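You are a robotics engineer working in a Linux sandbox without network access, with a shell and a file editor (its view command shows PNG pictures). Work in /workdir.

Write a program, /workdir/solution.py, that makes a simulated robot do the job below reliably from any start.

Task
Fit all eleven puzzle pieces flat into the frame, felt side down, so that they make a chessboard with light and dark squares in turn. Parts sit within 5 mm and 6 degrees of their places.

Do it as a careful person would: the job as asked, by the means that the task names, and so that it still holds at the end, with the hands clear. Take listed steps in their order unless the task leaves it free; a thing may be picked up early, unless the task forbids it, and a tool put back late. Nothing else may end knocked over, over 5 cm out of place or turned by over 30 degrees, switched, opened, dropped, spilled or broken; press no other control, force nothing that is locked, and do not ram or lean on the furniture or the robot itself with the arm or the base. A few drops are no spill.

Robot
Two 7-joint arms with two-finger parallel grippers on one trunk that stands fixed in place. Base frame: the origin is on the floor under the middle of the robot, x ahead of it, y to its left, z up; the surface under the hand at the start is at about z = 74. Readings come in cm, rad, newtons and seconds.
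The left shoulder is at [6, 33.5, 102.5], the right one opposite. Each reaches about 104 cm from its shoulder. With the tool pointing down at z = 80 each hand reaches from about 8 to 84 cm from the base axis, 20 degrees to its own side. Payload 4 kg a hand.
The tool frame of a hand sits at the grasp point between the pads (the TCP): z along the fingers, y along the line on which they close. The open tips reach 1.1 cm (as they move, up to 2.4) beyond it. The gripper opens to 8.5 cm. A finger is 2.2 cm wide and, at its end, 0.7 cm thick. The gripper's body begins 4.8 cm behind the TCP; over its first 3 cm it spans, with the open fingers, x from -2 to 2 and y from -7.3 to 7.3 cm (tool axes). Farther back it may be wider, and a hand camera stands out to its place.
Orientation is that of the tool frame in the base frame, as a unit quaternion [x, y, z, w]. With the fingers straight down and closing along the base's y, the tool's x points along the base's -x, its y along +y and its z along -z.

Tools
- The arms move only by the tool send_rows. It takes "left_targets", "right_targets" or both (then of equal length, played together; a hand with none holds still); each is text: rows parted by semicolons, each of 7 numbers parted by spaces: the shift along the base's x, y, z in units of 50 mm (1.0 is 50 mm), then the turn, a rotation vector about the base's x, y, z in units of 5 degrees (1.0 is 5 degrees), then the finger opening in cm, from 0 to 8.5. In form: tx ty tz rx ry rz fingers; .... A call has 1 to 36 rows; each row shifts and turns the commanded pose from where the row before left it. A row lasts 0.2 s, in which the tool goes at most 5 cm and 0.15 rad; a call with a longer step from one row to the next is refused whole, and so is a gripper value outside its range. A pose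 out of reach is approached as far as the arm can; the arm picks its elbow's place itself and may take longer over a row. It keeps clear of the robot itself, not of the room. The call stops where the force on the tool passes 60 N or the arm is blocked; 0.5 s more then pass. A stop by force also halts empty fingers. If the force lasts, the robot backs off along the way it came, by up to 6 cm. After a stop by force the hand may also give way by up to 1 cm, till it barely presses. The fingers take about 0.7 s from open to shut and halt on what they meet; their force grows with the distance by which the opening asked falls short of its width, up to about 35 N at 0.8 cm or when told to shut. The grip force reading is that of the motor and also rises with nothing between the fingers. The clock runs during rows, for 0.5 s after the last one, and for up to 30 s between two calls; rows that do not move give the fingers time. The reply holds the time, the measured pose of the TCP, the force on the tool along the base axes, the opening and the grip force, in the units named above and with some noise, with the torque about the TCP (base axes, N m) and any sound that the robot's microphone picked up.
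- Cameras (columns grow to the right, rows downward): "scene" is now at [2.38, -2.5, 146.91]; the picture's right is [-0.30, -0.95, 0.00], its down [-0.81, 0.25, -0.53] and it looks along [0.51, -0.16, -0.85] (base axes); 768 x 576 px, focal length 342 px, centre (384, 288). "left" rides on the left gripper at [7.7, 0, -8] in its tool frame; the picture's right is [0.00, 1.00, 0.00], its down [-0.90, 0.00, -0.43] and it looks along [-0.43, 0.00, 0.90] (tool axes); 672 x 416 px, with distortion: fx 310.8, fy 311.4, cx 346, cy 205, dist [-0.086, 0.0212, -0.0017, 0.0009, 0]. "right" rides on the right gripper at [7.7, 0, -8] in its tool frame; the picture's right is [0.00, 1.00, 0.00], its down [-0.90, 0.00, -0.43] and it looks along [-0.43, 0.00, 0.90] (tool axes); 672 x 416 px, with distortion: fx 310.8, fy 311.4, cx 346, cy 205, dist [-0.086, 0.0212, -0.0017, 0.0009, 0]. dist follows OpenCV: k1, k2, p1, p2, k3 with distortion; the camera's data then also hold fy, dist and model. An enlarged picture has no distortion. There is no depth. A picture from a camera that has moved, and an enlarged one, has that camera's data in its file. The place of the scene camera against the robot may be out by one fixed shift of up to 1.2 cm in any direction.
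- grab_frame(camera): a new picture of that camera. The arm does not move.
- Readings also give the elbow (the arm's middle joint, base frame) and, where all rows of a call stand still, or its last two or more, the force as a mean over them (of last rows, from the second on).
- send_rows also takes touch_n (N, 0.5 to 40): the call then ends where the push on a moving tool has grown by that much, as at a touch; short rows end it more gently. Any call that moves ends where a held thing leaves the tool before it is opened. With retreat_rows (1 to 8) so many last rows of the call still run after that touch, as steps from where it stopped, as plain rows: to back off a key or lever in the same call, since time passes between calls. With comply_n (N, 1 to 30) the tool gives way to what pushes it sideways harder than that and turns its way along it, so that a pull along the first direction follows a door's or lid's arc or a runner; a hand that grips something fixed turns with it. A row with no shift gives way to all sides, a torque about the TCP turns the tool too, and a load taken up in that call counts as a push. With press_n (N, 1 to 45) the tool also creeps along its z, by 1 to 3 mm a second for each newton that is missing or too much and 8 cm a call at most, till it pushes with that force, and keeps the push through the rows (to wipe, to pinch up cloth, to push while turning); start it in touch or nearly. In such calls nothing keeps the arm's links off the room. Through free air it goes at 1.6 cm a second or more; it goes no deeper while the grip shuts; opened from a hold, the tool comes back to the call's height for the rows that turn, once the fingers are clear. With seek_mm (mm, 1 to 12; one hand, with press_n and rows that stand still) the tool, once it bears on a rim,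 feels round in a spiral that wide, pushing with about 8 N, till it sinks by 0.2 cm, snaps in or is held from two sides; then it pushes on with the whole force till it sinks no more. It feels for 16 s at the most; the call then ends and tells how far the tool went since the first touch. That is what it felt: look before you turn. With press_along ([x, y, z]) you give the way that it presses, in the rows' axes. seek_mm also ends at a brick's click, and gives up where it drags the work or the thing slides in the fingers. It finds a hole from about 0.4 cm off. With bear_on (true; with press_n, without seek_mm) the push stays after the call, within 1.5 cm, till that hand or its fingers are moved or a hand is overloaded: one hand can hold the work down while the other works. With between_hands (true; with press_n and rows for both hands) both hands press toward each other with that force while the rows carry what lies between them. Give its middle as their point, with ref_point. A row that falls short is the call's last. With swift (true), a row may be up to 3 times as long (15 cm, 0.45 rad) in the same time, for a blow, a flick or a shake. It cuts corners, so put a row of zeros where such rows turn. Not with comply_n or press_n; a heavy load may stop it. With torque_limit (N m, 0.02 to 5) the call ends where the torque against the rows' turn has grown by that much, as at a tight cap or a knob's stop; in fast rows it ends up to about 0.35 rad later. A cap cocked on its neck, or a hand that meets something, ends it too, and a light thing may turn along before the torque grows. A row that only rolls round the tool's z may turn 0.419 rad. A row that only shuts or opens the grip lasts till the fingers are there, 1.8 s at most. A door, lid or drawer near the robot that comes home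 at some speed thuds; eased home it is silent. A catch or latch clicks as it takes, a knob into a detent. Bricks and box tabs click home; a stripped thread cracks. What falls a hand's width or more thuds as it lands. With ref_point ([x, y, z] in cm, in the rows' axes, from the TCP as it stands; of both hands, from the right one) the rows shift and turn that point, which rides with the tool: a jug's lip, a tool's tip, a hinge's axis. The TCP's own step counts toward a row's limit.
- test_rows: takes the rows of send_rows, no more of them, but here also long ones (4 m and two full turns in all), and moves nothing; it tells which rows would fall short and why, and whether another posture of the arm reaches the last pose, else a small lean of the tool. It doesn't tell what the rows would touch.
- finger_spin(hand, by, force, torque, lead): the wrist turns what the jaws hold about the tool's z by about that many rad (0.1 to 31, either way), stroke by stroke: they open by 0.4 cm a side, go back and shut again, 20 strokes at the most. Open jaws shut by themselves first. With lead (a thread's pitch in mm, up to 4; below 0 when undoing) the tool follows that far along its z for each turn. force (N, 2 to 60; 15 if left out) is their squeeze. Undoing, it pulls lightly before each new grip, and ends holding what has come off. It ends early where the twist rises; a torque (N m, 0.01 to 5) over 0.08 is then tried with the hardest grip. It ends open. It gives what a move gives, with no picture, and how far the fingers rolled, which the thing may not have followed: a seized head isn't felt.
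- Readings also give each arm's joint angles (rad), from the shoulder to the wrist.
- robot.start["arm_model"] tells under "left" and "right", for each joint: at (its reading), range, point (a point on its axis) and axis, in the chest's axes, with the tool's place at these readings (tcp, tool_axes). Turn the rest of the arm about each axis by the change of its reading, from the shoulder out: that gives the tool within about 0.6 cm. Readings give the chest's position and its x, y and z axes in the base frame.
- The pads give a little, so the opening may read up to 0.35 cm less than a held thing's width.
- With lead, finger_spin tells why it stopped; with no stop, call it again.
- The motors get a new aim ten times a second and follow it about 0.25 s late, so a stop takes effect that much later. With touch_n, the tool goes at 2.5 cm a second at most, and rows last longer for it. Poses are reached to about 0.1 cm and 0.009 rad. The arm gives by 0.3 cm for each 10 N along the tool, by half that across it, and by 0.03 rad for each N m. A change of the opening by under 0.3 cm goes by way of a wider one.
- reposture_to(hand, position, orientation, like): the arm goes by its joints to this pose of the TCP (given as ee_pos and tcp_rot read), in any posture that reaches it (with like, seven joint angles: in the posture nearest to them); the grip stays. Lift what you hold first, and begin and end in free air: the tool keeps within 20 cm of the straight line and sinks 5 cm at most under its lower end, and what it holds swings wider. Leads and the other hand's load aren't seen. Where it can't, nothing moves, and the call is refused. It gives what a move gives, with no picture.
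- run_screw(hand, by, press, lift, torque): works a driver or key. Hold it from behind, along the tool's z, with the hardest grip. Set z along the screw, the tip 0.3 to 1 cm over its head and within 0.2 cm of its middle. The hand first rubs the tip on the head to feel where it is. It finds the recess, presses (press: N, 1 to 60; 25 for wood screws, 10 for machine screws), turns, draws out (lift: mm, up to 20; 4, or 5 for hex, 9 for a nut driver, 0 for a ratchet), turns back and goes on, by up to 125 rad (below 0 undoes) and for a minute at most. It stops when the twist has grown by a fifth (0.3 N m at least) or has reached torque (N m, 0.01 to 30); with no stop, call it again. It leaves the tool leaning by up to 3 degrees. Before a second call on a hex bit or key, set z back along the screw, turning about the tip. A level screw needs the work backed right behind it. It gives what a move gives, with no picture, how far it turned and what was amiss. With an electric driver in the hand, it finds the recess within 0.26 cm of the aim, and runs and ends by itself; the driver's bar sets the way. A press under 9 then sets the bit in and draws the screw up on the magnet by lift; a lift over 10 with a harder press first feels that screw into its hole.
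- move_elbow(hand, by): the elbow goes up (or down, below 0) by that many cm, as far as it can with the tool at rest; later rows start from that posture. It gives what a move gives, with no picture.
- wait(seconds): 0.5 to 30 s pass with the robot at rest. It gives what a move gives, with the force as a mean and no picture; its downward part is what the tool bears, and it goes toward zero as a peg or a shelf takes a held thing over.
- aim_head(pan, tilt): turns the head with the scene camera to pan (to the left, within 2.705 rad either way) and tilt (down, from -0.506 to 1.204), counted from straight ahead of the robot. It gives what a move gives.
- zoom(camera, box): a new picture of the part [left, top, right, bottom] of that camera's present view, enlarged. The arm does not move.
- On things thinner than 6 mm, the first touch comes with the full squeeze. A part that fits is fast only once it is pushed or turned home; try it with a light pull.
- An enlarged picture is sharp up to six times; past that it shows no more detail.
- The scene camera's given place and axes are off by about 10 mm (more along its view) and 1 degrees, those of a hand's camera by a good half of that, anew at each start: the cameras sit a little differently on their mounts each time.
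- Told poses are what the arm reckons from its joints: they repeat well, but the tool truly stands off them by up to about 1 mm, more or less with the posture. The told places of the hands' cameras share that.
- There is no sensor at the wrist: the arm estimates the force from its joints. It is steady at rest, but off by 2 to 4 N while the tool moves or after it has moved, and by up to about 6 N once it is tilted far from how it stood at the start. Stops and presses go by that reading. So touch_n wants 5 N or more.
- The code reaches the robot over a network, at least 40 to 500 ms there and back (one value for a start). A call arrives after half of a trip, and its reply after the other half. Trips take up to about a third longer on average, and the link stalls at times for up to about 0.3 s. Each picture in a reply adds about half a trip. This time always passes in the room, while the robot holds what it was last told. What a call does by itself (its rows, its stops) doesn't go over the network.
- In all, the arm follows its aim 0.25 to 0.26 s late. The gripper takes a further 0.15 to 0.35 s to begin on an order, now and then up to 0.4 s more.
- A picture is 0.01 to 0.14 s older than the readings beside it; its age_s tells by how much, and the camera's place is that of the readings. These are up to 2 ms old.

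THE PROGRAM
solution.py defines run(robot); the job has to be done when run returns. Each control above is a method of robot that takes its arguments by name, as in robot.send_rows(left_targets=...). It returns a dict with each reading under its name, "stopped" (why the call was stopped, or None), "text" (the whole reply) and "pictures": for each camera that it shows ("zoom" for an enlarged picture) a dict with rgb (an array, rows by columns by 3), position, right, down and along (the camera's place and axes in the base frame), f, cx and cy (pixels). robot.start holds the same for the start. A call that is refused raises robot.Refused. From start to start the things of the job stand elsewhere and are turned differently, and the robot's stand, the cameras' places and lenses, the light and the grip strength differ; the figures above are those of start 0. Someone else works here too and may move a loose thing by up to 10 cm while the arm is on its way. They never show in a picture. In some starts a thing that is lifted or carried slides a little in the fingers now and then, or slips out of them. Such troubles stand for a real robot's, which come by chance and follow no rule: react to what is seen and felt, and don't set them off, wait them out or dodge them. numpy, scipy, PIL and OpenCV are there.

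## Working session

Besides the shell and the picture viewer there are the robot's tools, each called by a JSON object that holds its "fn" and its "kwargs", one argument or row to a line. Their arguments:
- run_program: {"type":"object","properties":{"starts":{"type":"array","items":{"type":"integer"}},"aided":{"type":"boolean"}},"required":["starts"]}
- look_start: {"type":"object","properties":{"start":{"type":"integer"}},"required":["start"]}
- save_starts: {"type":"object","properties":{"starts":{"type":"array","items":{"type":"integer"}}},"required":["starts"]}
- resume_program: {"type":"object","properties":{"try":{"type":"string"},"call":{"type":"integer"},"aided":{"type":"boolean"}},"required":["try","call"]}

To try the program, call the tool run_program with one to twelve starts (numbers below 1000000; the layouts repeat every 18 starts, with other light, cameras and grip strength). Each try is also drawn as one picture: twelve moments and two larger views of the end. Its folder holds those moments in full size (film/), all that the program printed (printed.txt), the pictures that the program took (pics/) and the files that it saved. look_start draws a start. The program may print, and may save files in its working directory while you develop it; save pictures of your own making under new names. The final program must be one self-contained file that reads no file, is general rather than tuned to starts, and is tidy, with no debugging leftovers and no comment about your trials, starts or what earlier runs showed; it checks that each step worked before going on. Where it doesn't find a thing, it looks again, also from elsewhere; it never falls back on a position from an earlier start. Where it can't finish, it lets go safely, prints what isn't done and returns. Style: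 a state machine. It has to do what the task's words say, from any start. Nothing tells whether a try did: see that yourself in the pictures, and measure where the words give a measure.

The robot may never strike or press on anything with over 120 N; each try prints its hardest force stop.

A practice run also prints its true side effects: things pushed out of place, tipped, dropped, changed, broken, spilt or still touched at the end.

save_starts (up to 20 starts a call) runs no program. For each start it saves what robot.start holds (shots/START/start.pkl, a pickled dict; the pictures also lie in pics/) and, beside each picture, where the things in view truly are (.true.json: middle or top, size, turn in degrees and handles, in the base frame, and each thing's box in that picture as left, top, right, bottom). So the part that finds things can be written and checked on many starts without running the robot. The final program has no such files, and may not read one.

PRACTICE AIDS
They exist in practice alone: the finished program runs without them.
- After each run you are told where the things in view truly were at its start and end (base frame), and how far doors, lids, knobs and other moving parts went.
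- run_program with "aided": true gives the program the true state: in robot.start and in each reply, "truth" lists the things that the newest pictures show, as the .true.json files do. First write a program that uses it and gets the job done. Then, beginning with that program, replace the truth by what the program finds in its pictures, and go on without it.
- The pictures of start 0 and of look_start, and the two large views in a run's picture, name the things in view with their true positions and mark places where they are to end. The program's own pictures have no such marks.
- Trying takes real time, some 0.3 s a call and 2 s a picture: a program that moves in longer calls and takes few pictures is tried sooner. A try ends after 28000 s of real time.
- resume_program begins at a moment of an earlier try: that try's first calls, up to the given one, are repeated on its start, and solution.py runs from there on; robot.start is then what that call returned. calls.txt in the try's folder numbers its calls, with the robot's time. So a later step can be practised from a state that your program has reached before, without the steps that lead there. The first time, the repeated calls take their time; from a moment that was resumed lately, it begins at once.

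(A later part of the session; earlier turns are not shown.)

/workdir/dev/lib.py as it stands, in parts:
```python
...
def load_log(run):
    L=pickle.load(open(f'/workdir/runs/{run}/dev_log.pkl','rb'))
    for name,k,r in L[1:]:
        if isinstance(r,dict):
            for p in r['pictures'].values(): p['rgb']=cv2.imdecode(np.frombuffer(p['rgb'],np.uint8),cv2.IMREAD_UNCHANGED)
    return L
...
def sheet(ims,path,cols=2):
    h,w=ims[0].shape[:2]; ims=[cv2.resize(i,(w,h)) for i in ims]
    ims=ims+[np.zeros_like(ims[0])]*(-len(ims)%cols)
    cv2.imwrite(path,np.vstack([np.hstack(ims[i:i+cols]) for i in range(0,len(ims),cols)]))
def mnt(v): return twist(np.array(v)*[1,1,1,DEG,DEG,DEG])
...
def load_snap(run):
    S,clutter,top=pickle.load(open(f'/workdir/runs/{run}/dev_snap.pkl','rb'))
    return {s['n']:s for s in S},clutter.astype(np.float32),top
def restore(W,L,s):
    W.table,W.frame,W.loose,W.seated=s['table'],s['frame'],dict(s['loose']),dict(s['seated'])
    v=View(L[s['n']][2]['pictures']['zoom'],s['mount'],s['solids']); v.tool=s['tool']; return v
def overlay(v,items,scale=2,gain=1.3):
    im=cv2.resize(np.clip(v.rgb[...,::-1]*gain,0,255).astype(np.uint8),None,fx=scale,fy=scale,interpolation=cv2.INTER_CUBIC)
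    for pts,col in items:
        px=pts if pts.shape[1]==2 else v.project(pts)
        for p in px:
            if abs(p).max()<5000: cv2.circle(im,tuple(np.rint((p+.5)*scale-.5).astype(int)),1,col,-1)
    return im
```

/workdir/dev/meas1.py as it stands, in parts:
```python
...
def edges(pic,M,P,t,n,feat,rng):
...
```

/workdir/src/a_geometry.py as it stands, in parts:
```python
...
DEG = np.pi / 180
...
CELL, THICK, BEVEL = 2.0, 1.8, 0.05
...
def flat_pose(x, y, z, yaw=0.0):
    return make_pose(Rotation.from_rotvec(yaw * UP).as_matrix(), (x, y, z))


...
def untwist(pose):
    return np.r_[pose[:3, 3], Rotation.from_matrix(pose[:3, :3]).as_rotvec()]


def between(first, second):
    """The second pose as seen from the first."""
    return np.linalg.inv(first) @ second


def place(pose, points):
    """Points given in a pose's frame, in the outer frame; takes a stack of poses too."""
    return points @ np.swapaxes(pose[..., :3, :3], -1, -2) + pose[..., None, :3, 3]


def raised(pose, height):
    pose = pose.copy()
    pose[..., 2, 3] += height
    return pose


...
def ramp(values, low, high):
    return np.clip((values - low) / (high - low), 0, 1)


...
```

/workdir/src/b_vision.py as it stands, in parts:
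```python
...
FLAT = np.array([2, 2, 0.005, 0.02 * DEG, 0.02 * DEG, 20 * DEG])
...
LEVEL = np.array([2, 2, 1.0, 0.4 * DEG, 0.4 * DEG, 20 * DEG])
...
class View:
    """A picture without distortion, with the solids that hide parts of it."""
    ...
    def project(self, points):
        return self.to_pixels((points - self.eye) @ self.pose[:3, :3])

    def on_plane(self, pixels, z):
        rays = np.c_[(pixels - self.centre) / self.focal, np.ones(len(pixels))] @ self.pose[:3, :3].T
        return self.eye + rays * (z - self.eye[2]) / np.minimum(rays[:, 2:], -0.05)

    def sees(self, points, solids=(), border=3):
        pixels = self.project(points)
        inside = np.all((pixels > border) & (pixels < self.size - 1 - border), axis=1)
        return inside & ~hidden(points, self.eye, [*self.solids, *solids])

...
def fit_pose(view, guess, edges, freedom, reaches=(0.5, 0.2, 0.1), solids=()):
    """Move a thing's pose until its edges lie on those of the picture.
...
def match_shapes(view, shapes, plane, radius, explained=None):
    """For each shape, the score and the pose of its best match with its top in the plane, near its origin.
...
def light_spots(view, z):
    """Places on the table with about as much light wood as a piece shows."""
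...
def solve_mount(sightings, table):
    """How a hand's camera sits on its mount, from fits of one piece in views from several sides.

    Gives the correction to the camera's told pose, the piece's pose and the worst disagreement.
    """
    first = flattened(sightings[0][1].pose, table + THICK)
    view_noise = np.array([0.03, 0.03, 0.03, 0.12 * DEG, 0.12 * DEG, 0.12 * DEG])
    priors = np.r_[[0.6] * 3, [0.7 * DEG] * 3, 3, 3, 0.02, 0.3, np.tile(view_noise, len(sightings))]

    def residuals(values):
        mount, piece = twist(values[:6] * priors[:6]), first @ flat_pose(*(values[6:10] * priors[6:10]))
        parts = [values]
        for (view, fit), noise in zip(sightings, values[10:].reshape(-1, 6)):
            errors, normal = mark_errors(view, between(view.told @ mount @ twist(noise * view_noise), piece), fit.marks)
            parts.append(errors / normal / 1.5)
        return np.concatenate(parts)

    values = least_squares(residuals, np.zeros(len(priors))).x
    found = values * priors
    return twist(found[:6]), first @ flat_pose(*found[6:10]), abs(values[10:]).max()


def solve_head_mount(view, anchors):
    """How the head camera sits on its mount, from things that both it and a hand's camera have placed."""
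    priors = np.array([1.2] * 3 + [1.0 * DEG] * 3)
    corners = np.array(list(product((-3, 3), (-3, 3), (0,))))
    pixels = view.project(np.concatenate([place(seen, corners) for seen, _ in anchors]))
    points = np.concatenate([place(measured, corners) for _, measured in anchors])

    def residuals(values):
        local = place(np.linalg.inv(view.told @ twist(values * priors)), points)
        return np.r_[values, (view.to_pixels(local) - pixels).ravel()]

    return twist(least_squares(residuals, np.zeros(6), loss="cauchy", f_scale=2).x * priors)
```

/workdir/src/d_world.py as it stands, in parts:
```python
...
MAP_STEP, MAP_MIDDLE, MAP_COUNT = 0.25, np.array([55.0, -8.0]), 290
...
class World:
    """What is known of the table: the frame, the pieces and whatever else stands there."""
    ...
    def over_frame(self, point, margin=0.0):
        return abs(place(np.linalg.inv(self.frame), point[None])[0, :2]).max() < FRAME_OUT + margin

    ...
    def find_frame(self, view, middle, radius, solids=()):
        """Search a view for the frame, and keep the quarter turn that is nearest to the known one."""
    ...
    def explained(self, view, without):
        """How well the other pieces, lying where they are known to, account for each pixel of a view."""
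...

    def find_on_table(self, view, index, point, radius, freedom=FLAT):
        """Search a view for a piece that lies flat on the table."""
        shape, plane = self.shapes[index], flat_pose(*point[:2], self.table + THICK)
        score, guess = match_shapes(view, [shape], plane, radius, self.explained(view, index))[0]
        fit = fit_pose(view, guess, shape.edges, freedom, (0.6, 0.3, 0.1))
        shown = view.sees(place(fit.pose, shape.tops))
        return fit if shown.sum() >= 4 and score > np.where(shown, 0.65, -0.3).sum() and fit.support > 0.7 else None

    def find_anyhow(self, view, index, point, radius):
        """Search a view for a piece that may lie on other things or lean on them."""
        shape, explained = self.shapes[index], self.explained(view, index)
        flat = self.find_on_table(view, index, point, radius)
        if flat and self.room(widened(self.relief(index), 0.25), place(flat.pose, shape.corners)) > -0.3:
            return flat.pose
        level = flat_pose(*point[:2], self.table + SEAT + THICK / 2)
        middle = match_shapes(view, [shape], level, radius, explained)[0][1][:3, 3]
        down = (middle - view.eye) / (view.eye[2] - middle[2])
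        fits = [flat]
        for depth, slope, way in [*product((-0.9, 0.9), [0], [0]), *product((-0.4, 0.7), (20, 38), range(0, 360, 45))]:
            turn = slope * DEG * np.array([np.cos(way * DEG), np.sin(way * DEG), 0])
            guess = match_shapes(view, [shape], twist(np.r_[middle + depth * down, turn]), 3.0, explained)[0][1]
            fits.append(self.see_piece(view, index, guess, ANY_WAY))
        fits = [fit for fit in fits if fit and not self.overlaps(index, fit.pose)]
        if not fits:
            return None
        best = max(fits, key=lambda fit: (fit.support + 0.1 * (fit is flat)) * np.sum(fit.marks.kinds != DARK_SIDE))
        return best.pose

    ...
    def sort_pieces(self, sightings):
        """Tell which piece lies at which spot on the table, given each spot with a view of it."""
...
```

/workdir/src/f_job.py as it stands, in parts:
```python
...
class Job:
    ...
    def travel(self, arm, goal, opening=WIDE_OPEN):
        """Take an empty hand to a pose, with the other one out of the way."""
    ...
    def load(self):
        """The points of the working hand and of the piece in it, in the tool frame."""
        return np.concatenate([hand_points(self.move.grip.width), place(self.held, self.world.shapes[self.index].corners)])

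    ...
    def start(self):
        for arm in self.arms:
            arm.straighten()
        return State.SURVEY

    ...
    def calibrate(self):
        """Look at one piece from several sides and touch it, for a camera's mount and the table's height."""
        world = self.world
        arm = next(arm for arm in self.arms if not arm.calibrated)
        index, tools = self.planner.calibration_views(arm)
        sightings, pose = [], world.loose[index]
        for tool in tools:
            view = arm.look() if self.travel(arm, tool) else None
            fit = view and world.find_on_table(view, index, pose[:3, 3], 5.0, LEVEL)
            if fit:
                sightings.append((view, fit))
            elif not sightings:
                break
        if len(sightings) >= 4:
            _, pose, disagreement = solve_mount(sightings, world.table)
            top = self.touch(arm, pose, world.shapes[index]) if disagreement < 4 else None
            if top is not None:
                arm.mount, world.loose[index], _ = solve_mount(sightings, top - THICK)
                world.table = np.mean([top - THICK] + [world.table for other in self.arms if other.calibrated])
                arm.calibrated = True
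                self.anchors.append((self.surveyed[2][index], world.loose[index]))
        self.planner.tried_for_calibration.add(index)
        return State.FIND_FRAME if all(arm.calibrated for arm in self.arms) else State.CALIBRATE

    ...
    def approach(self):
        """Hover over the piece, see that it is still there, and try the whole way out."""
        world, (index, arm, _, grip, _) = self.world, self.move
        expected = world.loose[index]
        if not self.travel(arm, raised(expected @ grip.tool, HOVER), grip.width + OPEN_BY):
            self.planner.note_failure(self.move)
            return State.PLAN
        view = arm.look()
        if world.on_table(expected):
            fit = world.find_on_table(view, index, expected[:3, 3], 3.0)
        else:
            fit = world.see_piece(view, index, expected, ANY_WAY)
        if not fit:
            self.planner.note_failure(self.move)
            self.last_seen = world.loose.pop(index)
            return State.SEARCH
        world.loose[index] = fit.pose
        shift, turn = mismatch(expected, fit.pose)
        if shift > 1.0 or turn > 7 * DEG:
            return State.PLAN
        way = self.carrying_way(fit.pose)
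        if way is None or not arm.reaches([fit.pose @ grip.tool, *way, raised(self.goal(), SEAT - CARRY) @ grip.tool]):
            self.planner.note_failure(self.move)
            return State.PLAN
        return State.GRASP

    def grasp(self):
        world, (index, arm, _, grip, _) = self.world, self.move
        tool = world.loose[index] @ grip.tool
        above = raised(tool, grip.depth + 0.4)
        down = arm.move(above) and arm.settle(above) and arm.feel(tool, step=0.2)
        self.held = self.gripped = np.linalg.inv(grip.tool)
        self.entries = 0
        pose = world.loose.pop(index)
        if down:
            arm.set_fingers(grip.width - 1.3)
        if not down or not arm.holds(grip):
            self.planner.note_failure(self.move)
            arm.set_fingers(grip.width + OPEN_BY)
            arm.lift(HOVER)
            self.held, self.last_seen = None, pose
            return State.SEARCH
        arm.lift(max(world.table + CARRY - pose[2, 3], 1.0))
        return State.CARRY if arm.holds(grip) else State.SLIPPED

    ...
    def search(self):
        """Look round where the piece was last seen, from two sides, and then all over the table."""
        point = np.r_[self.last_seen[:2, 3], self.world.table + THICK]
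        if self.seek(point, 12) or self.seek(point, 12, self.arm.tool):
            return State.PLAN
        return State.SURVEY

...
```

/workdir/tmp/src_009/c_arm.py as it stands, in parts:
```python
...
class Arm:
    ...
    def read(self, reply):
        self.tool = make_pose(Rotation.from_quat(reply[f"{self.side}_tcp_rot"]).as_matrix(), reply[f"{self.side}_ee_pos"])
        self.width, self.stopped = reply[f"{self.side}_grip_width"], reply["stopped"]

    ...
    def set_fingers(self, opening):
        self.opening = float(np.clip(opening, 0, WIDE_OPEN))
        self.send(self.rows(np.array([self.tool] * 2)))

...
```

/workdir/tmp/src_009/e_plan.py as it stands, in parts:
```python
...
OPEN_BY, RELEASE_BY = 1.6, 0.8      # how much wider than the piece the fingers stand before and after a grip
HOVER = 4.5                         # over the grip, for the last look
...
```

View /workdir/runs/010_start34/film.png

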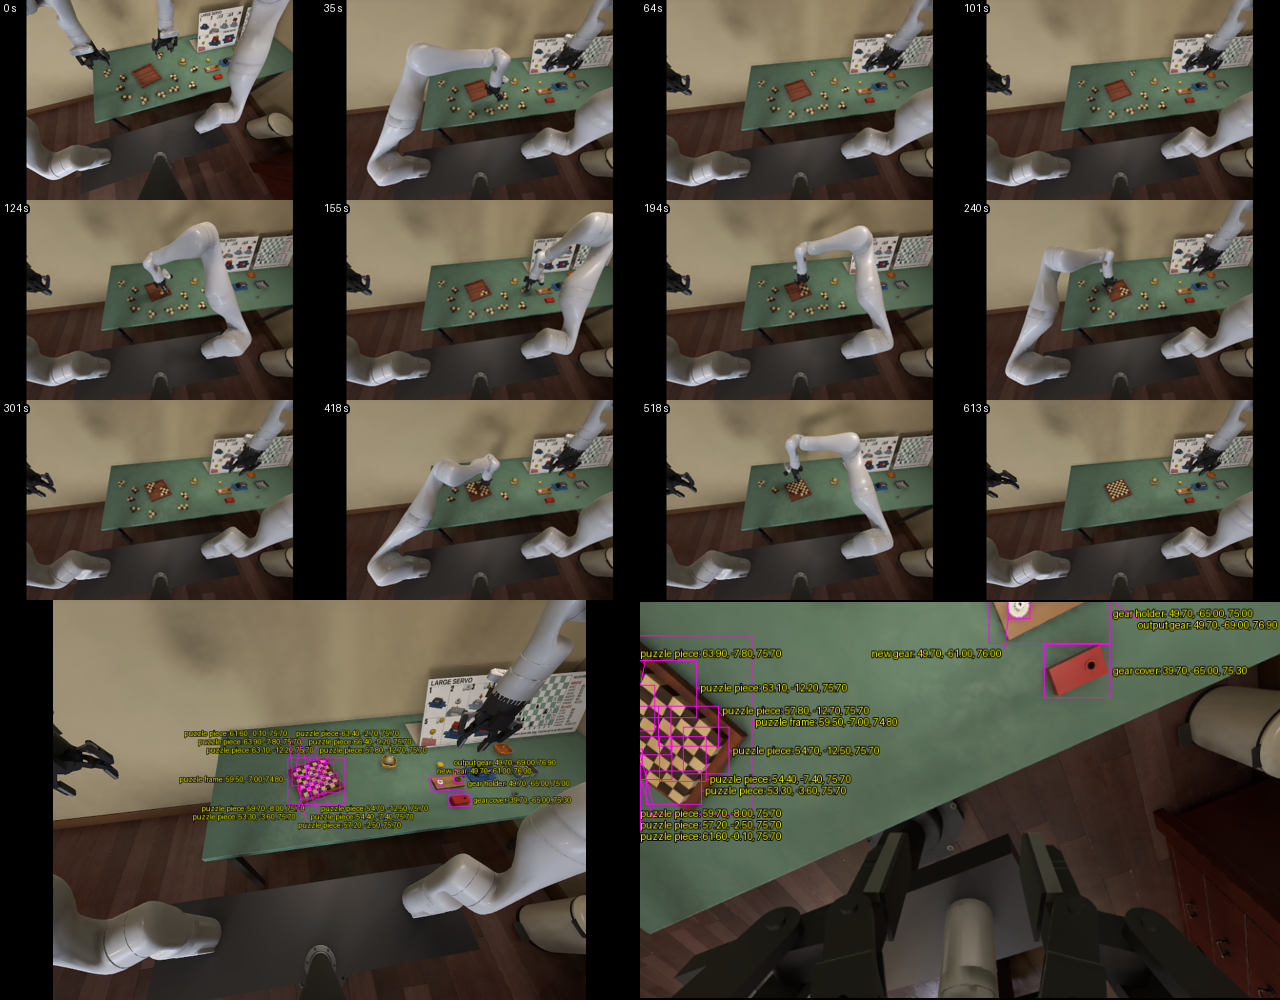

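```bash
cd /workdir && grep -E "^(FIND_FRAME|SURVEY|CALIB)" runs/010_start31/dev_log.txt | cut -c1-170; grep -E -B1 "^APPROACH->(PLAN|SEARCH|GRASP)" runs/010_start31/dev_log.txt | grep -v "^--" | sed -E 's/ q \[.*//; s/calls.* r[0-9]+//; s/w[0-9].*at//' | paste - - | cut -c1-170;  grep -B1 -A4 "APPROACH->SEARCH" runs/010_start32/dev_log.txt | cut -c1-170
cat > tmp/r4.py <<'EOF'
exec(open('/workdir/dev/lib.py').read())
W=World(); ims=[]
for run,a,b in (('010_start32',226,230),):
    L=load_log(run); S,_,_=load_snap(run)
    for n in [n for n in S if a<=n<=b]:
        s=S[n]; v=restore(W,L,s); i=s['index']
        sh=W.shapes[i]; plane=flat_pose(*W.loose[i][:2,3],W.table+THICK); ex=W.explained(v,i)
        sc,g=match_shapes(v,[sh],plane,3.0,ex)[0]; f=fit_pose(v,g,sh.edges,FLAT,(0.6,0.3,0.1))
        print(run,n,i,'score %.2f of %d support %.2f'%(sc,len(sh.cells),f.support),untwist(between(W.loose[i],f.pose)),v.sees(place(f.pose,sh.tops)))
        ims.append(overlay(v,[(place(f.pose,sh.edges[:,:3]),(0,0,255)),(f.marks.pixels,(0,255,0))],1,1.0))
        ims.append(np.dstack([v.light*255,v.dark*255,ramp(v.warmth,0.07,0.19)*255]).astype(np.uint8))
sheet(ims,'tmp/a.png',2)
EOF
python tmp/r4.py
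```

```text
SURVEY->CALIBRATE calls 3-10 t28 r63 frame (45.33 -7.48 74.00 y-0.0 s0.0) missing []
CALIBRATE->CALIBRATE calls 11-30 t55 r101 table 73.940 [-0.77  0.19 -0.2  -0.39 -0.35  0.08] [0. 0. 0. 0. 0. 0.]
CALIBRATE->FIND_FRAME calls 31-52 t85 r145 table 73.980 [-0.77  0.19 -0.2  -0.39 -0.35  0.08] [-0.25  0.97  2.51 -0.52 -0.11  0.12]
FIND_FRAME->SURVEY calls 53-55 t89 r150 (43.66 -6.96 73.98 y-0.1 s0.0) head [-1.12 -0.02  0.24 -1.15  0.58 -0.57]
SURVEY->PLAN calls 56-65 t95 r169 frame (43.66 -6.96 73.98 y-90.1 s0.0) missing []
PLAN->APPROACH  piece 0 left  (37.37 -27.94 75.78 y9.2 s0.0)	APPROACH->GRASP  (36.83 -27.33 75.78 y8.6 s0.0) 
PLAN->APPROACH  piece 1 right  (32.69 -49.95 75.78 y159.2 s0.0)	APPROACH->PLAN  (31.92 -48.52 75.78 y157.9 s0.0) 
PLAN->APPROACH  piece 1 right  (31.92 -48.52 75.78 y157.9 s0.0)	APPROACH->GRASP  (31.93 -48.52 75.78 y157.8 s0.0) 
PLAN->APPROACH  piece 3 left  (59.88 19.21 75.78 y44.5 s0.0)	APPROACH->SEARCH  
PLAN->APPROACH  piece 3 left  (52.46 21.46 75.78 y44.6 s0.0)	APPROACH->GRASP  (52.49 21.49 75.78 y45.0 s0.0) 
PLAN->APPROACH  piece 2 right  (50.47 -34.24 75.78 y175.2 s0.0)	APPROACH->PLAN  (49.55 -33.44 75.78 y174.7 s0.0) 
PLAN->APPROACH  piece 2 right  (49.55 -33.44 75.78 y174.7 s0.0)	APPROACH->GRASP  (49.54 -33.43 75.78 y174.6 s0.0) 
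PLAN->APPROACH  piece 7 right  (64.53 -13.77 75.78 y73.0 s0.0)	APPROACH->GRASP  (63.80 -13.55 75.78 y72.5 s0.0) 
PLAN->APPROACH  piece 10 right  (50.94 10.74 75.78 y-2.1 s0.0)	APPROACH->GRASP  (50.68 10.77 75.78 y-2.3 s0.0) 
PLAN->APPROACH  piece 10 right  (50.66 10.75 75.78 y-2.4 s0.0)	APPROACH->GRASP  (50.68 10.71 75.78 y-2.5 s0.0) 
PLAN->APPROACH  piece 9 right  (28.51 5.15 75.78 y57.8 s0.0)	APPROACH->GRASP  (28.35 5.28 75.78 y57.6 s0.0) 
PLAN->APPROACH  piece 5 right  (27.86 20.21 75.78 y150.2 s0.0)	APPROACH->GRASP  (27.86 20.24 75.78 y149.8 s0.0) 
PLAN->APPROACH  piece 4 left  (23.42 -43.00 75.78 y175.6 s0.0)	APPROACH->PLAN  (22.95 -41.81 75.78 y175.3 s0.0) 
PLAN->APPROACH  piece 4 left  (22.95 -41.81 75.78 y175.3 s0.0)	APPROACH->GRASP  (22.95 -41.83 75.78 y175.2 s0.0) 
PLAN->APPROACH  piece 8 left  (55.88 30.91 75.78 y23.7 s0.0)	APPROACH->GRASP  (56.05 30.80 75.78 y23.4 s0.0) 
PLAN->APPROACH  piece 6 right  (22.92 31.99 75.78 y-31.1 s0.0)	APPROACH->GRASP  (22.99 32.07 75.78 y-31.8 s0.0) 
PLAN->APPROACH calls 226-225 t331 r535 piece 3 left w1.9 lean18 depth1.35 drop0.00 spot False at (74.62 7.92 75.78 y-174.6 s0.0)
APPROACH->SEARCH calls 226-230 t340 r546  q [ 0.46  1.06  0.11  0.9   0.07  0.91 -0.55] model [66.65  0.92  0.61]
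   file 3 [-15.03 -14.37 +9.5d z-0.80 s0.0] False
SEARCH->PLAN calls 231-233 t342 r550 (74.58 7.98 75.78 y-174.3 s0.0) 
   best alone [-0.12  0.06 -0.1 ] gap 0.160
PLAN->APPROACH calls 234-233 t342 r550 piece 3 left w3.9 lean25 depth0.78 drop0.00 spot False at (74.58 7.98 75.78 y-174.3 s0.0)
010_start32 230 3 score 2.18 of 5 support 1.00 [-0.017 -0.058  0.     0.    -0.    -0.003] [False  True  True False False]
```

View /workdir/tmp/a.png

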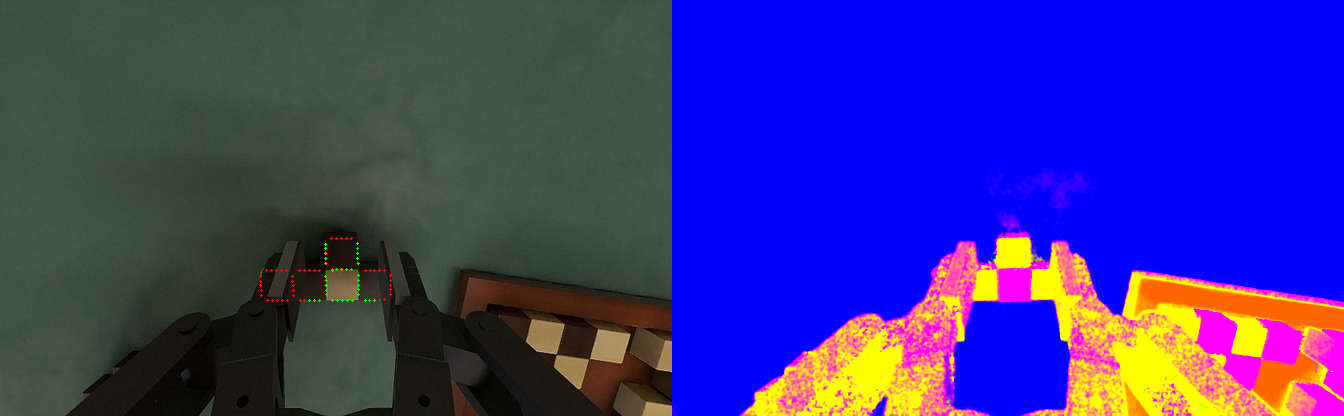

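```bash
cd /workdir && grep "mount" runs/010_start31/dev_log.txt | cut -c1-120; cat > tmp/r5.py <<'EOF'
exec(open('/workdir/dev/lib.py').read())
W=World()
for run,a,b,m in (('010_start31',31,52,[-0.25,0.97,2.51,-0.52,-0.11,0.12]),('010_start33',10,29,[0.03,-0.12,-0.01,-0.58,-0.49,0.02])):
    L=load_log(run); S,_,_=load_snap(run); ns=[n for n in S if a<=n<=b]
    for dz in (-4,-3,-2,0,2,3,4):
        out=[]
        for n in ns:
            s=S[n]; v=restore(W,L,s); aim=v.on_plane(v.centre[None],75.8)[0]; i=min(W.loose,key=lambda i:np.linalg.norm(W.loose[i][:3,3]-aim))
            v=View(L[n][2]['pictures']['zoom'],mnt(m)@flat_pose(0,0,-dz),s['solids'])
            f=W.find_on_table(v,i,W.loose[i][:3,3],5.0,LEVEL)
            out.append('%.2f'%f.support if f else '----')
        print(run,dz,out)
EOF
python tmp/r5.py
```

```text
   mount 5 [-0.78  0.21 -0.26 -0.38 -0.35  0.1 ] (59.82 19.12 75.80 y44.1 s0.0) worst 0.4
   mount 5 [-0.77  0.19 -0.2  -0.39 -0.35  0.08] (59.81 19.11 75.74 y44.1 s0.0) worst 0.4
   mount 5 [-0.25  0.94  2.58 -0.52 -0.1   0.13] (27.85 20.26 75.74 y149.9 s0.0) worst 0.8
   mount 5 [-0.25  0.97  2.51 -0.52 -0.11  0.12] (27.84 20.27 75.82 y149.9 s0.0) worst 0.7
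010_start31 -4 ['----', '----', '----', '----', '----']
010_start31 -3 ['----', '----', '----', '----', '----']
010_start31 -2 ['1.00', '----', '----', '----', '----']
010_start31 0 ['1.00', '1.00', '1.00', '1.00', '1.00']
010_start31 2 ['1.00', '1.00', '1.00', '1.00', '1.00']
010_start31 3 ['1.00', '1.00', '1.00', '1.00', '1.00']
010_start31 4 ['1.00', '1.00', '1.00', '1.00', '1.00']
010_start33 -4 ['----', '----', '----', '----', '----']
010_start33 -3 ['----', '----', '----', '----', '----']
010_start33 -2 ['----', '----', '----', '----', '----']
010_start33 0 ['1.00', '1.00', '1.00', '1.00', '1.00']
010_start33 2 ['1.00', '1.00', '1.00', '1.00', '1.00']
010_start33 3 ['1.00', '1.00', '1.00', '1.00', '1.00']
010_start33 4 ['1.00', '1.00', '1.00', '1.00', '1.00']
```

```bash
cd /workdir && python - <<'EOF'
p='src/d_world.py'; s=open(p).read()
old=s[s.index("    def find_on_table("):s.index("    def find_anyhow(")]
new='''    def find_on_table(self, view, index, point, radius, freedom=FLAT, rises=(0.0,)):
        """Search a view for a piece that lies flat on the table, or seems to lie higher by one of the rises."""
        shape, explained = self.shapes[index], self.explained(view, index)
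        planes = [flat_pose(*point[:2], self.table + THICK + rise) for rise in rises]
        score, guess = max((match_shapes(view, [shape], plane, radius, explained)[0] for plane in planes),
                           key=lambda match: match[0])
        fit = fit_pose(view, guess, shape.edges, freedom, (0.6, 0.3, 0.1))
        shown = view.sees(place(fit.pose, shape.tops))
        return fit if shown.sum() >= 4 and score > np.where(shown, 0.65, -0.3).sum() and fit.support > 0.7 else None

'''
s=s.replace(old,new); open(p,'w').write(s)
p='src/f_job.py'; s=open(p).read()
s=s.replace("world.find_on_table(view, index, pose[:3, 3], 5.0, LEVEL)","world.find_on_table(view, index, pose[:3, 3], 6.0, LEVEL, np.arange(-4, 4.1))")
s=s.replace('''        if not self.travel(arm, raised(expected @ grip.tool, HOVER), grip.width + OPEN_BY):''','''        if not self.travel(arm, raised(expected @ grip.tool, HOVER)):''')
s=s.replace('''        above = raised(tool, grip.depth + 0.4)
''','''        above = raised(tool, grip.depth + 0.4)
        arm.set_fingers(grip.width + OPEN_BY)
''')
open(p,'w').write(s)
p='src/b_vision.py'; s=open(p).read()
s=s.replace("np.r_[[0.6] * 3, [0.7 * DEG] * 3,","np.r_[0.6, 0.6, 1.2, [0.7 * DEG] * 3,")
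s=s.replace("priors = np.array([1.2] * 3 + [1.0 * DEG] * 3)","priors = np.r_[1.2, 1.2, 2.0, [1.0 * DEG] * 3]")
open(p,'w').write(s)
EOF
cat > tmp/r5.py <<'EOF'
exec(open('/workdir/dev/lib.py').read())
W=World()
for run,a,b,m in (('010_start31',31,52,[-0.25,0.97,2.51,-0.52,-0.11,0.12]),('010_start33',10,29,[0.03,-0.12,-0.01,-0.58,-0.49,0.02])):
    L=load_log(run); S,_,_=load_snap(run); ns=[n for n in S if a<=n<=b]
    for d in ((0,0,-4.3,0,0,0),(0,0,-2.5,0,0,0),(0,0,-1.5,0,0,0),(0,0,0,0,0,0),(0,0,2.5,0,0,0),(0,0,4,0,0,0),(2,-2,-2,1.5,1.5,1),(-2,2,2,-1.5,-1.5,-1.5),(2,2,0,-1.5,1.5,1.5)):
        out=[]; sg=[]; t=time.time()
        for n in ns:
            s=S[n]; v=restore(W,L,s); aim=v.on_plane(v.centre[None],75.8)[0]; i=min(W.loose,key=lambda i:np.linalg.norm(W.loose[i][:3,3]-aim))
            pic=dict(L[n][2]['pictures']['zoom']); told=v.told@mnt(m)@np.linalg.inv(mnt(d)); pic.update(position=told[:3,3],right=told[:3,0],down=told[:3,1],along=told[:3,2])
            v=View(pic,np.eye(4),s['solids'])
            f=W.find_on_table(v,i,W.loose[i][:3,3],6.0,LEVEL,np.arange(-4,4.1))
            out.append('%.2f'%f.support if f else '----')
            if f: sg.append((v,f))
        r=solve_mount(sg,74.0) if len(sg)>3 else None
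        print(run,d,*out,r and (untwist(between(mnt(d),r[0]))*[1,1,1,57.3,57.3,57.3]).round(2),r and round(r[2],1),'%.1fs'%(time.time()-t))
EOF
python tmp/r5.py
```

```text
010_start31 (0, 0, -4.3, 0, 0, 0) 1.00 1.00 1.00 1.00 1.00 [ 0.01 -0.01  0.03 -0.04 -0.02  0.04] 0.6 1.6s
010_start31 (0, 0, -2.5, 0, 0, 0) 1.00 1.00 1.00 1.00 1.00 [-0.   -0.01  0.03 -0.05  0.01  0.04] 0.6 1.5s
010_start31 (0, 0, -1.5, 0, 0, 0) 1.00 1.00 1.00 1.00 1.00 [-0.   -0.01  0.03 -0.05  0.01  0.04] 0.6 1.5s
010_start31 (0, 0, 0, 0, 0, 0) 1.00 1.00 1.00 1.00 1.00 [-0.   -0.01  0.03 -0.05  0.01  0.05] 0.6 1.5s
010_start31 (0, 0, 2.5, 0, 0, 0) 1.00 1.00 1.00 1.00 1.00 [-0.   -0.01  0.03 -0.05  0.01  0.05] 0.6 1.6s
010_start31 (0, 0, 4, 0, 0, 0) 1.00 1.00 1.00 1.00 1.00 [-0.   -0.01  0.03 -0.05  0.01  0.06] 0.7 1.6s
010_start31 (2, -2, -2, 1.5, 1.5, 1) 1.00 1.00 1.00 1.00 1.00 [-0.04 -0.05  0.02 -0.21  0.17 -0.5 ] 0.6 1.7s
010_start31 (-2, 2, 2, -1.5, -1.5, -1.5) 0.97 1.00 1.00 1.00 1.00 [ 0.01  0.01  0.01  0.08 -0.1   1.01] 0.7 1.7s
010_start31 (2, 2, 0, -1.5, 1.5, 1.5) 1.00 1.00 0.97 1.00 1.00 [-0.01  0.01  0.02  0.07  0.06 -0.74] 1.0 1.6s
010_start33 (0, 0, -4.3, 0, 0, 0) 1.00 1.00 1.00 1.00 1.00 [ 0.01 -0.03  0.03 -0.13 -0.    0.18] 1.1 1.7s
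010_start33 (0, 0, -2.5, 0, 0, 0) 1.00 1.00 1.00 1.00 1.00 [ 0.   -0.02  0.02 -0.08 -0.01  0.17] 1.1 1.8s
010_start33 (0, 0, -1.5, 0, 0, 0) 1.00 1.00 1.00 1.00 1.00 [ 0.02 -0.02  0.02 -0.1  -0.06  0.14] 1.2 1.8s
010_start33 (0, 0, 0, 0, 0, 0) 1.00 1.00 1.00 1.00 1.00 [ 0.01 -0.03  0.03 -0.12 -0.01  0.18] 1.1 2.1s
010_start33 (0, 0, 2.5, 0, 0, 0) 1.00 1.00 1.00 1.00 1.00 [ 0.   -0.02  0.01 -0.07 -0.01  0.17] 1.1 1.9s
010_start33 (0, 0, 4, 0, 0, 0) 1.00 1.00 1.00 1.00 1.00 [ 0.01 -0.02  0.01 -0.07 -0.01  0.17] 1.1 2.0s
010_start33 (2, -2, -2, 1.5, 1.5, 1) 1.00 1.00 1.00 1.00 1.00 [-0.04 -0.06  0.05 -0.23  0.15 -0.22] 1.0 2.0s
010_start33 (-2, 2, 2, -1.5, -1.5, -1.5) 1.00 1.00 1.00 1.00 1.00 [ 0.06  0.04 -0.01  0.15 -0.22  0.96] 1.4 2.1s
010_start33 (2, 2, 0, -1.5, 1.5, 1.5) 1.00 1.00 1.00 1.00 1.00 [-0.06  0.03  0.02  0.14  0.24 -0.69] 1.1 2.0s
```

```bash
cd /workdir && cat > dev/t_head.py <<'EOF'
exec(open('/workdir/dev/lib.py').read())
import os,re
def survey_pics(run):
    path=f'/workdir/tmp/sur_{run}.pkl'
    if os.path.exists(path): return pickle.load(open(path,'rb'))
    txt=open(f'/workdir/runs/{run}/dev_log.txt').read(); L=load_log(run); S,_,_=load_snap(run)
    a,b=map(int,re.search(r'SURVEY->PLAN calls (\d+)-(\d+)',txt).groups())
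    head=np.array(re.search(r'head \[(.*?)\]',txt).group(1).split(),float)
    g=[n for n in range(a,b+1) if L[n][0]=='grab_frame'][-1]
    pics=[L[g][2]['pictures']['scene']]+[L[n][2]['pictures']['zoom'] for n in range(g,b+1) if L[n][0]=='zoom']
    s=S[min(n for n in S if n>b)]
    out=pics,head,s['frame'],s['loose']; pickle.dump(out,open(path,'wb')); return out
def degrade(rgb,gain=1,cast=(1,1,1),blur=0,noise=0,seed=0):
    x=np.asarray(rgb,np.float32)*gain*np.float32(cast)
    if blur: x=cv2.GaussianBlur(x,(0,0),blur)
    return np.clip(x+np.random.default_rng(seed).normal(0,1,x.shape)*noise,0,255).astype(np.uint8)
def test(run,cases):
    pics,head,frame,loose=survey_pics(run); W=World(); out=[]
    for d,k in cases:
        V=[View({**p,'rgb':degrade(p['rgb'],**k)},mnt(head)@np.linalg.inv(mnt(d))) for p in pics]
        W.frame=None; W.loose={}
        if not W.find_frame(V[0],MAP_MIDDLE,45): out.append('NOFRAME'); continue
        spots=[s for s in light_spots(V[0],75.8) if not W.over_frame(s)]
        sg=[(s,next((v for v in V[1:] if v.sees(s+np.array(list(product((-4.5,4.5),(-4.5,4.5),(0,))))).all()),V[0])) for s in spots]
        W.sort_pieces(sg)
        true=View(pics[0],mnt(head)); wrong=sum(np.linalg.norm(V[0].project(p[None,:3,3])-true.project(loose[i][None,:3,3]))>5 for i,p in W.loose.items())
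        fe=np.linalg.norm(V[0].project(W.frame[None,:3,3])-true.project(frame[None,:3,3]))
        out.append('%2d%s%s'%(len(W.loose),'!%d'%wrong if wrong else '','F%.0f'%fe if fe>4 else ''))
    print(run[4:],' '.join('%-7s'%o for o in out))
Z=(0,0,0,0,0,0)
GEO=[(d,{}) for d in (Z,(0,0,5,0,0,0),(0,0,-5,0,0,0),(0,0,0,3,0,0),(0,0,0,-3,0,0),(0,0,0,0,3,0),(0,0,0,0,-3,0),(3,3,4,2,2,2),(-3,-3,-4,-2,-2,-2))]
PHOTO=[(Z,k) for k in (dict(gain=0.6),dict(gain=1.35),dict(cast=(1.1,1,0.9)),dict(cast=(0.9,1,1.1)),dict(cast=(1.05,0.93,1.05)),dict(cast=(0.95,1.07,0.95)),dict(blur=1.3),dict(noise=5))]
if __name__=='__main__':
    from multiprocessing import Pool
    runs=sorted(os.path.basename(r) for r in glob.glob('/workdir/runs/009*')+glob.glob('/workdir/runs/010*'))
    with Pool(2) as p: p.starmap(test,[(r,globals()[sys.argv[1]]) for r in runs])
EOF
time python dev/t_head.py GEO;  python dev/t_head.py PHOTO
```

```text
start22 11       2       4      10       4      10      11       7      10     
start23 11       5       7      10       4      10      11       9      11     
start28 11       2       1      11      10      11      11       7       8     
start29 11       7       5       7       4      11      11      11      11     
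start30 11       7       6       9       8      11      11       9      11     
start31 11       2       7      11       7      10       9       6       9     
start19 11      11      11      11      11      11      11      11     
start21 11       7      11      11      11      11      11      11     
start25 11       5      11      11      11      11      11      11     
start26 11       7      11      11       9      11      11       9     
start30 11      10      11      11      NOFRAME 11      11      11     
start31 11      11      11      11      11      11      11      11     
start34 11      10      11      11      11      11      11      11     
start35 11       6      11      11      NOFRAME 11      11      11     
start22 11       8      11      11      11      11      11      11     
start23 11       4      10      11      11      11      10      11     
start28 11      11      11      11      11      11      11      11     
start29 11       5      11      11      11      11      11      11     
start32 11       6      11      11      11      11      11      11     
start33 11       3       7      11       9      11      11      11     
real	1m36.237s
user	2m35.544s
sys	0m1.353s
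```

```bash
cd /workdir && cat > tmp/r6.py <<'EOF'
exec(open('/workdir/dev/t_head.py').read().split("if __name__")[0])
rows={'scene':[],'hand':[]}
def stats(rgb):
    r,g,b=cv2.split(cv2.GaussianBlur(np.float32(rgb),(0,0),0.8)+4); t=np.log([r/g,g/b,g]); m=(t[0]<-0.08)&(t[1]>0.04)
    if m.sum()<3000: return None
    u=np.median(t[:,m],axis=1); li=(t[2]>u[2]+0.3)&(t[0]-u[0]>0.25)&(t[1]>0.25)
    return [u[0],u[1],np.exp(u[2]),np.percentile(r[li],80) if li.sum()>50 else np.nan,m.sum()/m.size]
for st in range(18):
    s=pickle.load(open(f'shots/{st}/start.pkl','rb'))
    for c,p in s['pictures'].items():
        x=stats(p['rgb'])
        if x: rows['scene' if c=='scene' else 'hand'].append(x)
for f in sorted(glob.glob('tmp/sur_*.pkl')):
    pics=pickle.load(open(f,'rb'))[0]; x=stats(pics[0]['rgb']); rows['scene'].append(x); print(f[12:-4],np.round(x,2),np.round(stats(pics[1]['rgb']),2))
for k,r in rows.items():
    r=np.array(r); print(k,len(r),'mean',np.nanmean(r,0),'sd',np.nanstd(r,0),'min',np.nanmin(r,0),'max',np.nanmax(r,0))
EOF
python tmp/r6.py
```

```text
start19 [ -0.2    0.24 104.   163.96   0.2 ] [ -0.21   0.25 110.22 208.95   0.43]
start21 [ -0.21   0.2  112.   220.61   0.15] [ -0.22   0.21 122.57 225.02   0.43]
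start22 [ -0.2    0.23 107.62 202.58   0.24] [ -0.21   0.24 113.6  225.77   0.31]
start23 [ -0.19   0.23 121.95 240.2    0.15] [ -0.2    0.23 126.52 244.84   0.43]
start25 [ -0.17   0.25 117.66 186.06   0.15] [ -0.17   0.25 114.01 221.57   0.41]
start26 [ -0.2    0.2  112.62 228.85   0.15] [ -0.2    0.2  110.23 213.28   0.38]
start28 [ -0.17   0.24  85.66 152.11   0.17] [ -0.17   0.25 101.09 160.92   0.45]
start29 [ -0.19   0.23 118.21 229.41   0.13] [ -0.2    0.24 133.69 242.13   0.4 ]
start30 [ -0.21   0.13 105.29 204.97   0.16] [ -0.22   0.13 111.21 211.86   0.44]
start31 [ -0.19   0.24  94.77 153.83   0.18] [ -0.2    0.25  95.2  184.25   0.44]
start32 [ -0.21   0.24 121.47 235.22   0.19] [ -0.22   0.24 109.91 213.25   0.39]
start33 [ -0.23   0.22 131.92 249.6    0.15] [ -0.24   0.23 125.18 231.08   0.46]
start34 [ -0.2    0.22  95.24 150.16   0.15] [ -0.21   0.23  94.52 188.82   0.44]
start35 [ -0.14   0.24 105.84 208.01   0.15] [ -0.14   0.25 111.14 222.34   0.41]
scene 32 mean [ -0.206   0.218 107.218 196.133   0.165] sd [ 0.028  0.024 10.252 31.146  0.032] min [ -0.302   0.127  82.605 135.008   0.089] max [ -0.136   0.247 131.924 249.596   0.236]
hand 36 mean [ -0.21    0.219 108.441 211.05    0.531] sd [ 0.026  0.017 13.583 24.132  0.093] min [ -0.281   0.165  83.169 164.298   0.336] max [ -0.153   0.256 149.993 258.854   0.701]
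```

```bash
cd /workdir && cat > tmp/r7.py <<'EOF'
exec(open('/workdir/dev/t_head.py').read().split("if __name__")[0])
W=World()
for run,d,k in (('010_start33',Z,dict(gain=1.35)),('010_start33',Z,dict(gain=1.15)),('010_start28',(0,0,-5,0,0,0),{}),('010_start31',(0,0,5,0,0,0),{})):
    pics,head,frame,loose=survey_pics(run)
    V=[View({**p,'rgb':degrade(p['rgb'],**k)},mnt(head)@np.linalg.inv(mnt(d))) for p in pics]; T=View(pics[0],mnt(head))
    spots=np.array(light_spots(V[0],75.8)); print(run,d,k)
    for i,p in loose.items():
        at=V[0].on_plane(T.project(p[None,:3,3]),75.8)[0]
        v=next((v for v in V[1:] if v.sees(at+np.array(list(product((-4.5,4.5),(-4.5,4.5),(0,))))).all()),V[0])
        sc,g=match_shapes(v,[W.shapes[i]],flat_pose(*at),3.0)[0]
        print('  %d spot %.1f score %.2f flat %.2f level %.2f'%(i,np.linalg.norm(spots-at,axis=1).min(),sc/len(W.shapes[i].cells),fit_pose(v,g,W.shapes[i].edges,FLAT).support,fit_pose(v,g,W.shapes[i].edges,LEVEL).support),end=';' if i%3!=2 else '\n')
    print()
EOF
python tmp/r7.py
```

```text
010_start33 (0, 0, 0, 0, 0, 0) {'gain': 1.35}
  1 spot 45.8 score 0.93 flat 1.00 level 1.00;  7 spot 45.2 score 0.90 flat 1.00 level 1.00;  4 spot 50.3 score 0.92 flat 1.00 level 1.00;  0 spot 43.1 score 0.90 flat 1.00 level 1.00;  2 spot 43.1 score 0.96 flat 1.00 level 1.00
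  10 spot 33.8 score 0.90 flat 1.00 level 1.00;  9 spot 25.9 score 0.97 flat 1.00 level 1.00;  3 spot 10.4 score 0.92 flat 1.00 level 1.00;  6 spot 1.5 score 0.92 flat 1.00 level 1.00;  5 spot 1.3 score 0.92 flat 1.00 level 1.00
  8 spot 0.5 score 0.92 flat 1.00 level 1.00

010_start33 (0, 0, 0, 0, 0, 0) {'gain': 1.15}
  1 spot 31.2 score 0.93 flat 1.00 level 1.00;  7 spot 19.9 score 0.89 flat 1.00 level 1.00;  4 spot 10.6 score 0.92 flat 1.00 level 1.00;  0 spot 0.8 score 0.90 flat 1.00 level 1.00;  2 spot 0.6 score 0.95 flat 1.00 level 1.00
  10 spot 1.7 score 0.89 flat 1.00 level 1.00;  9 spot 1.7 score 0.97 flat 1.00 level 1.00;  3 spot 1.3 score 0.92 flat 1.00 level 1.00;  6 spot 1.3 score 0.91 flat 1.00 level 1.00;  5 spot 1.2 score 0.92 flat 1.00 level 1.00
  8 spot 0.5 score 0.92 flat 1.00 level 1.00

010_start28 (0, 0, -5, 0, 0, 0) {}
  1 spot 0.4 score 0.84 flat 0.40 level 1.00;  4 spot 0.9 score 0.80 flat 0.53 level 1.00;  2 spot 0.2 score 0.88 flat 0.55 level 1.00
  7 spot 1.3 score 0.87 flat 0.50 level 1.00;  0 spot 1.0 score 0.87 flat 0.40 level 1.00;  10 spot 0.7 score 0.84 flat 0.44 level 1.00;  3 spot 1.2 score 0.84 flat 0.43 level 1.00;  8 spot 0.9 score 0.89 flat 0.50 level 1.00
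  6 spot 1.8 score 0.81 flat 0.33 level 1.00;  9 spot 1.3 score 0.84 flat 0.56 level 1.00;  5 spot 0.8 score 0.80 flat 0.54 level 1.00

010_start31 (0, 0, 5, 0, 0, 0) {}
  1 spot 0.1 score 0.90 flat 0.40 level 1.00;  4 spot 1.0 score 0.92 flat 0.44 level 1.00;  2 spot 0.2 score 0.94 flat 0.50 level 1.00
  0 spot 1.3 score 0.93 flat 0.62 level 1.00;  7 spot 1.4 score 0.91 flat 0.60 level 0.88;  9 spot 1.3 score 0.95 flat 0.44 level 1.00;  10 spot 1.4 score 0.94 flat 0.44 level 1.00;  5 spot 1.1 score 0.96 flat 0.50 level 1.00
  3 spot 1.6 score 0.92 flat 0.51 level 0.69;  8 spot 1.2 score 0.92 flat 0.55 level 0.93
  6 spot 1.4 score 0.95 flat 0.43 level 1.00;
```

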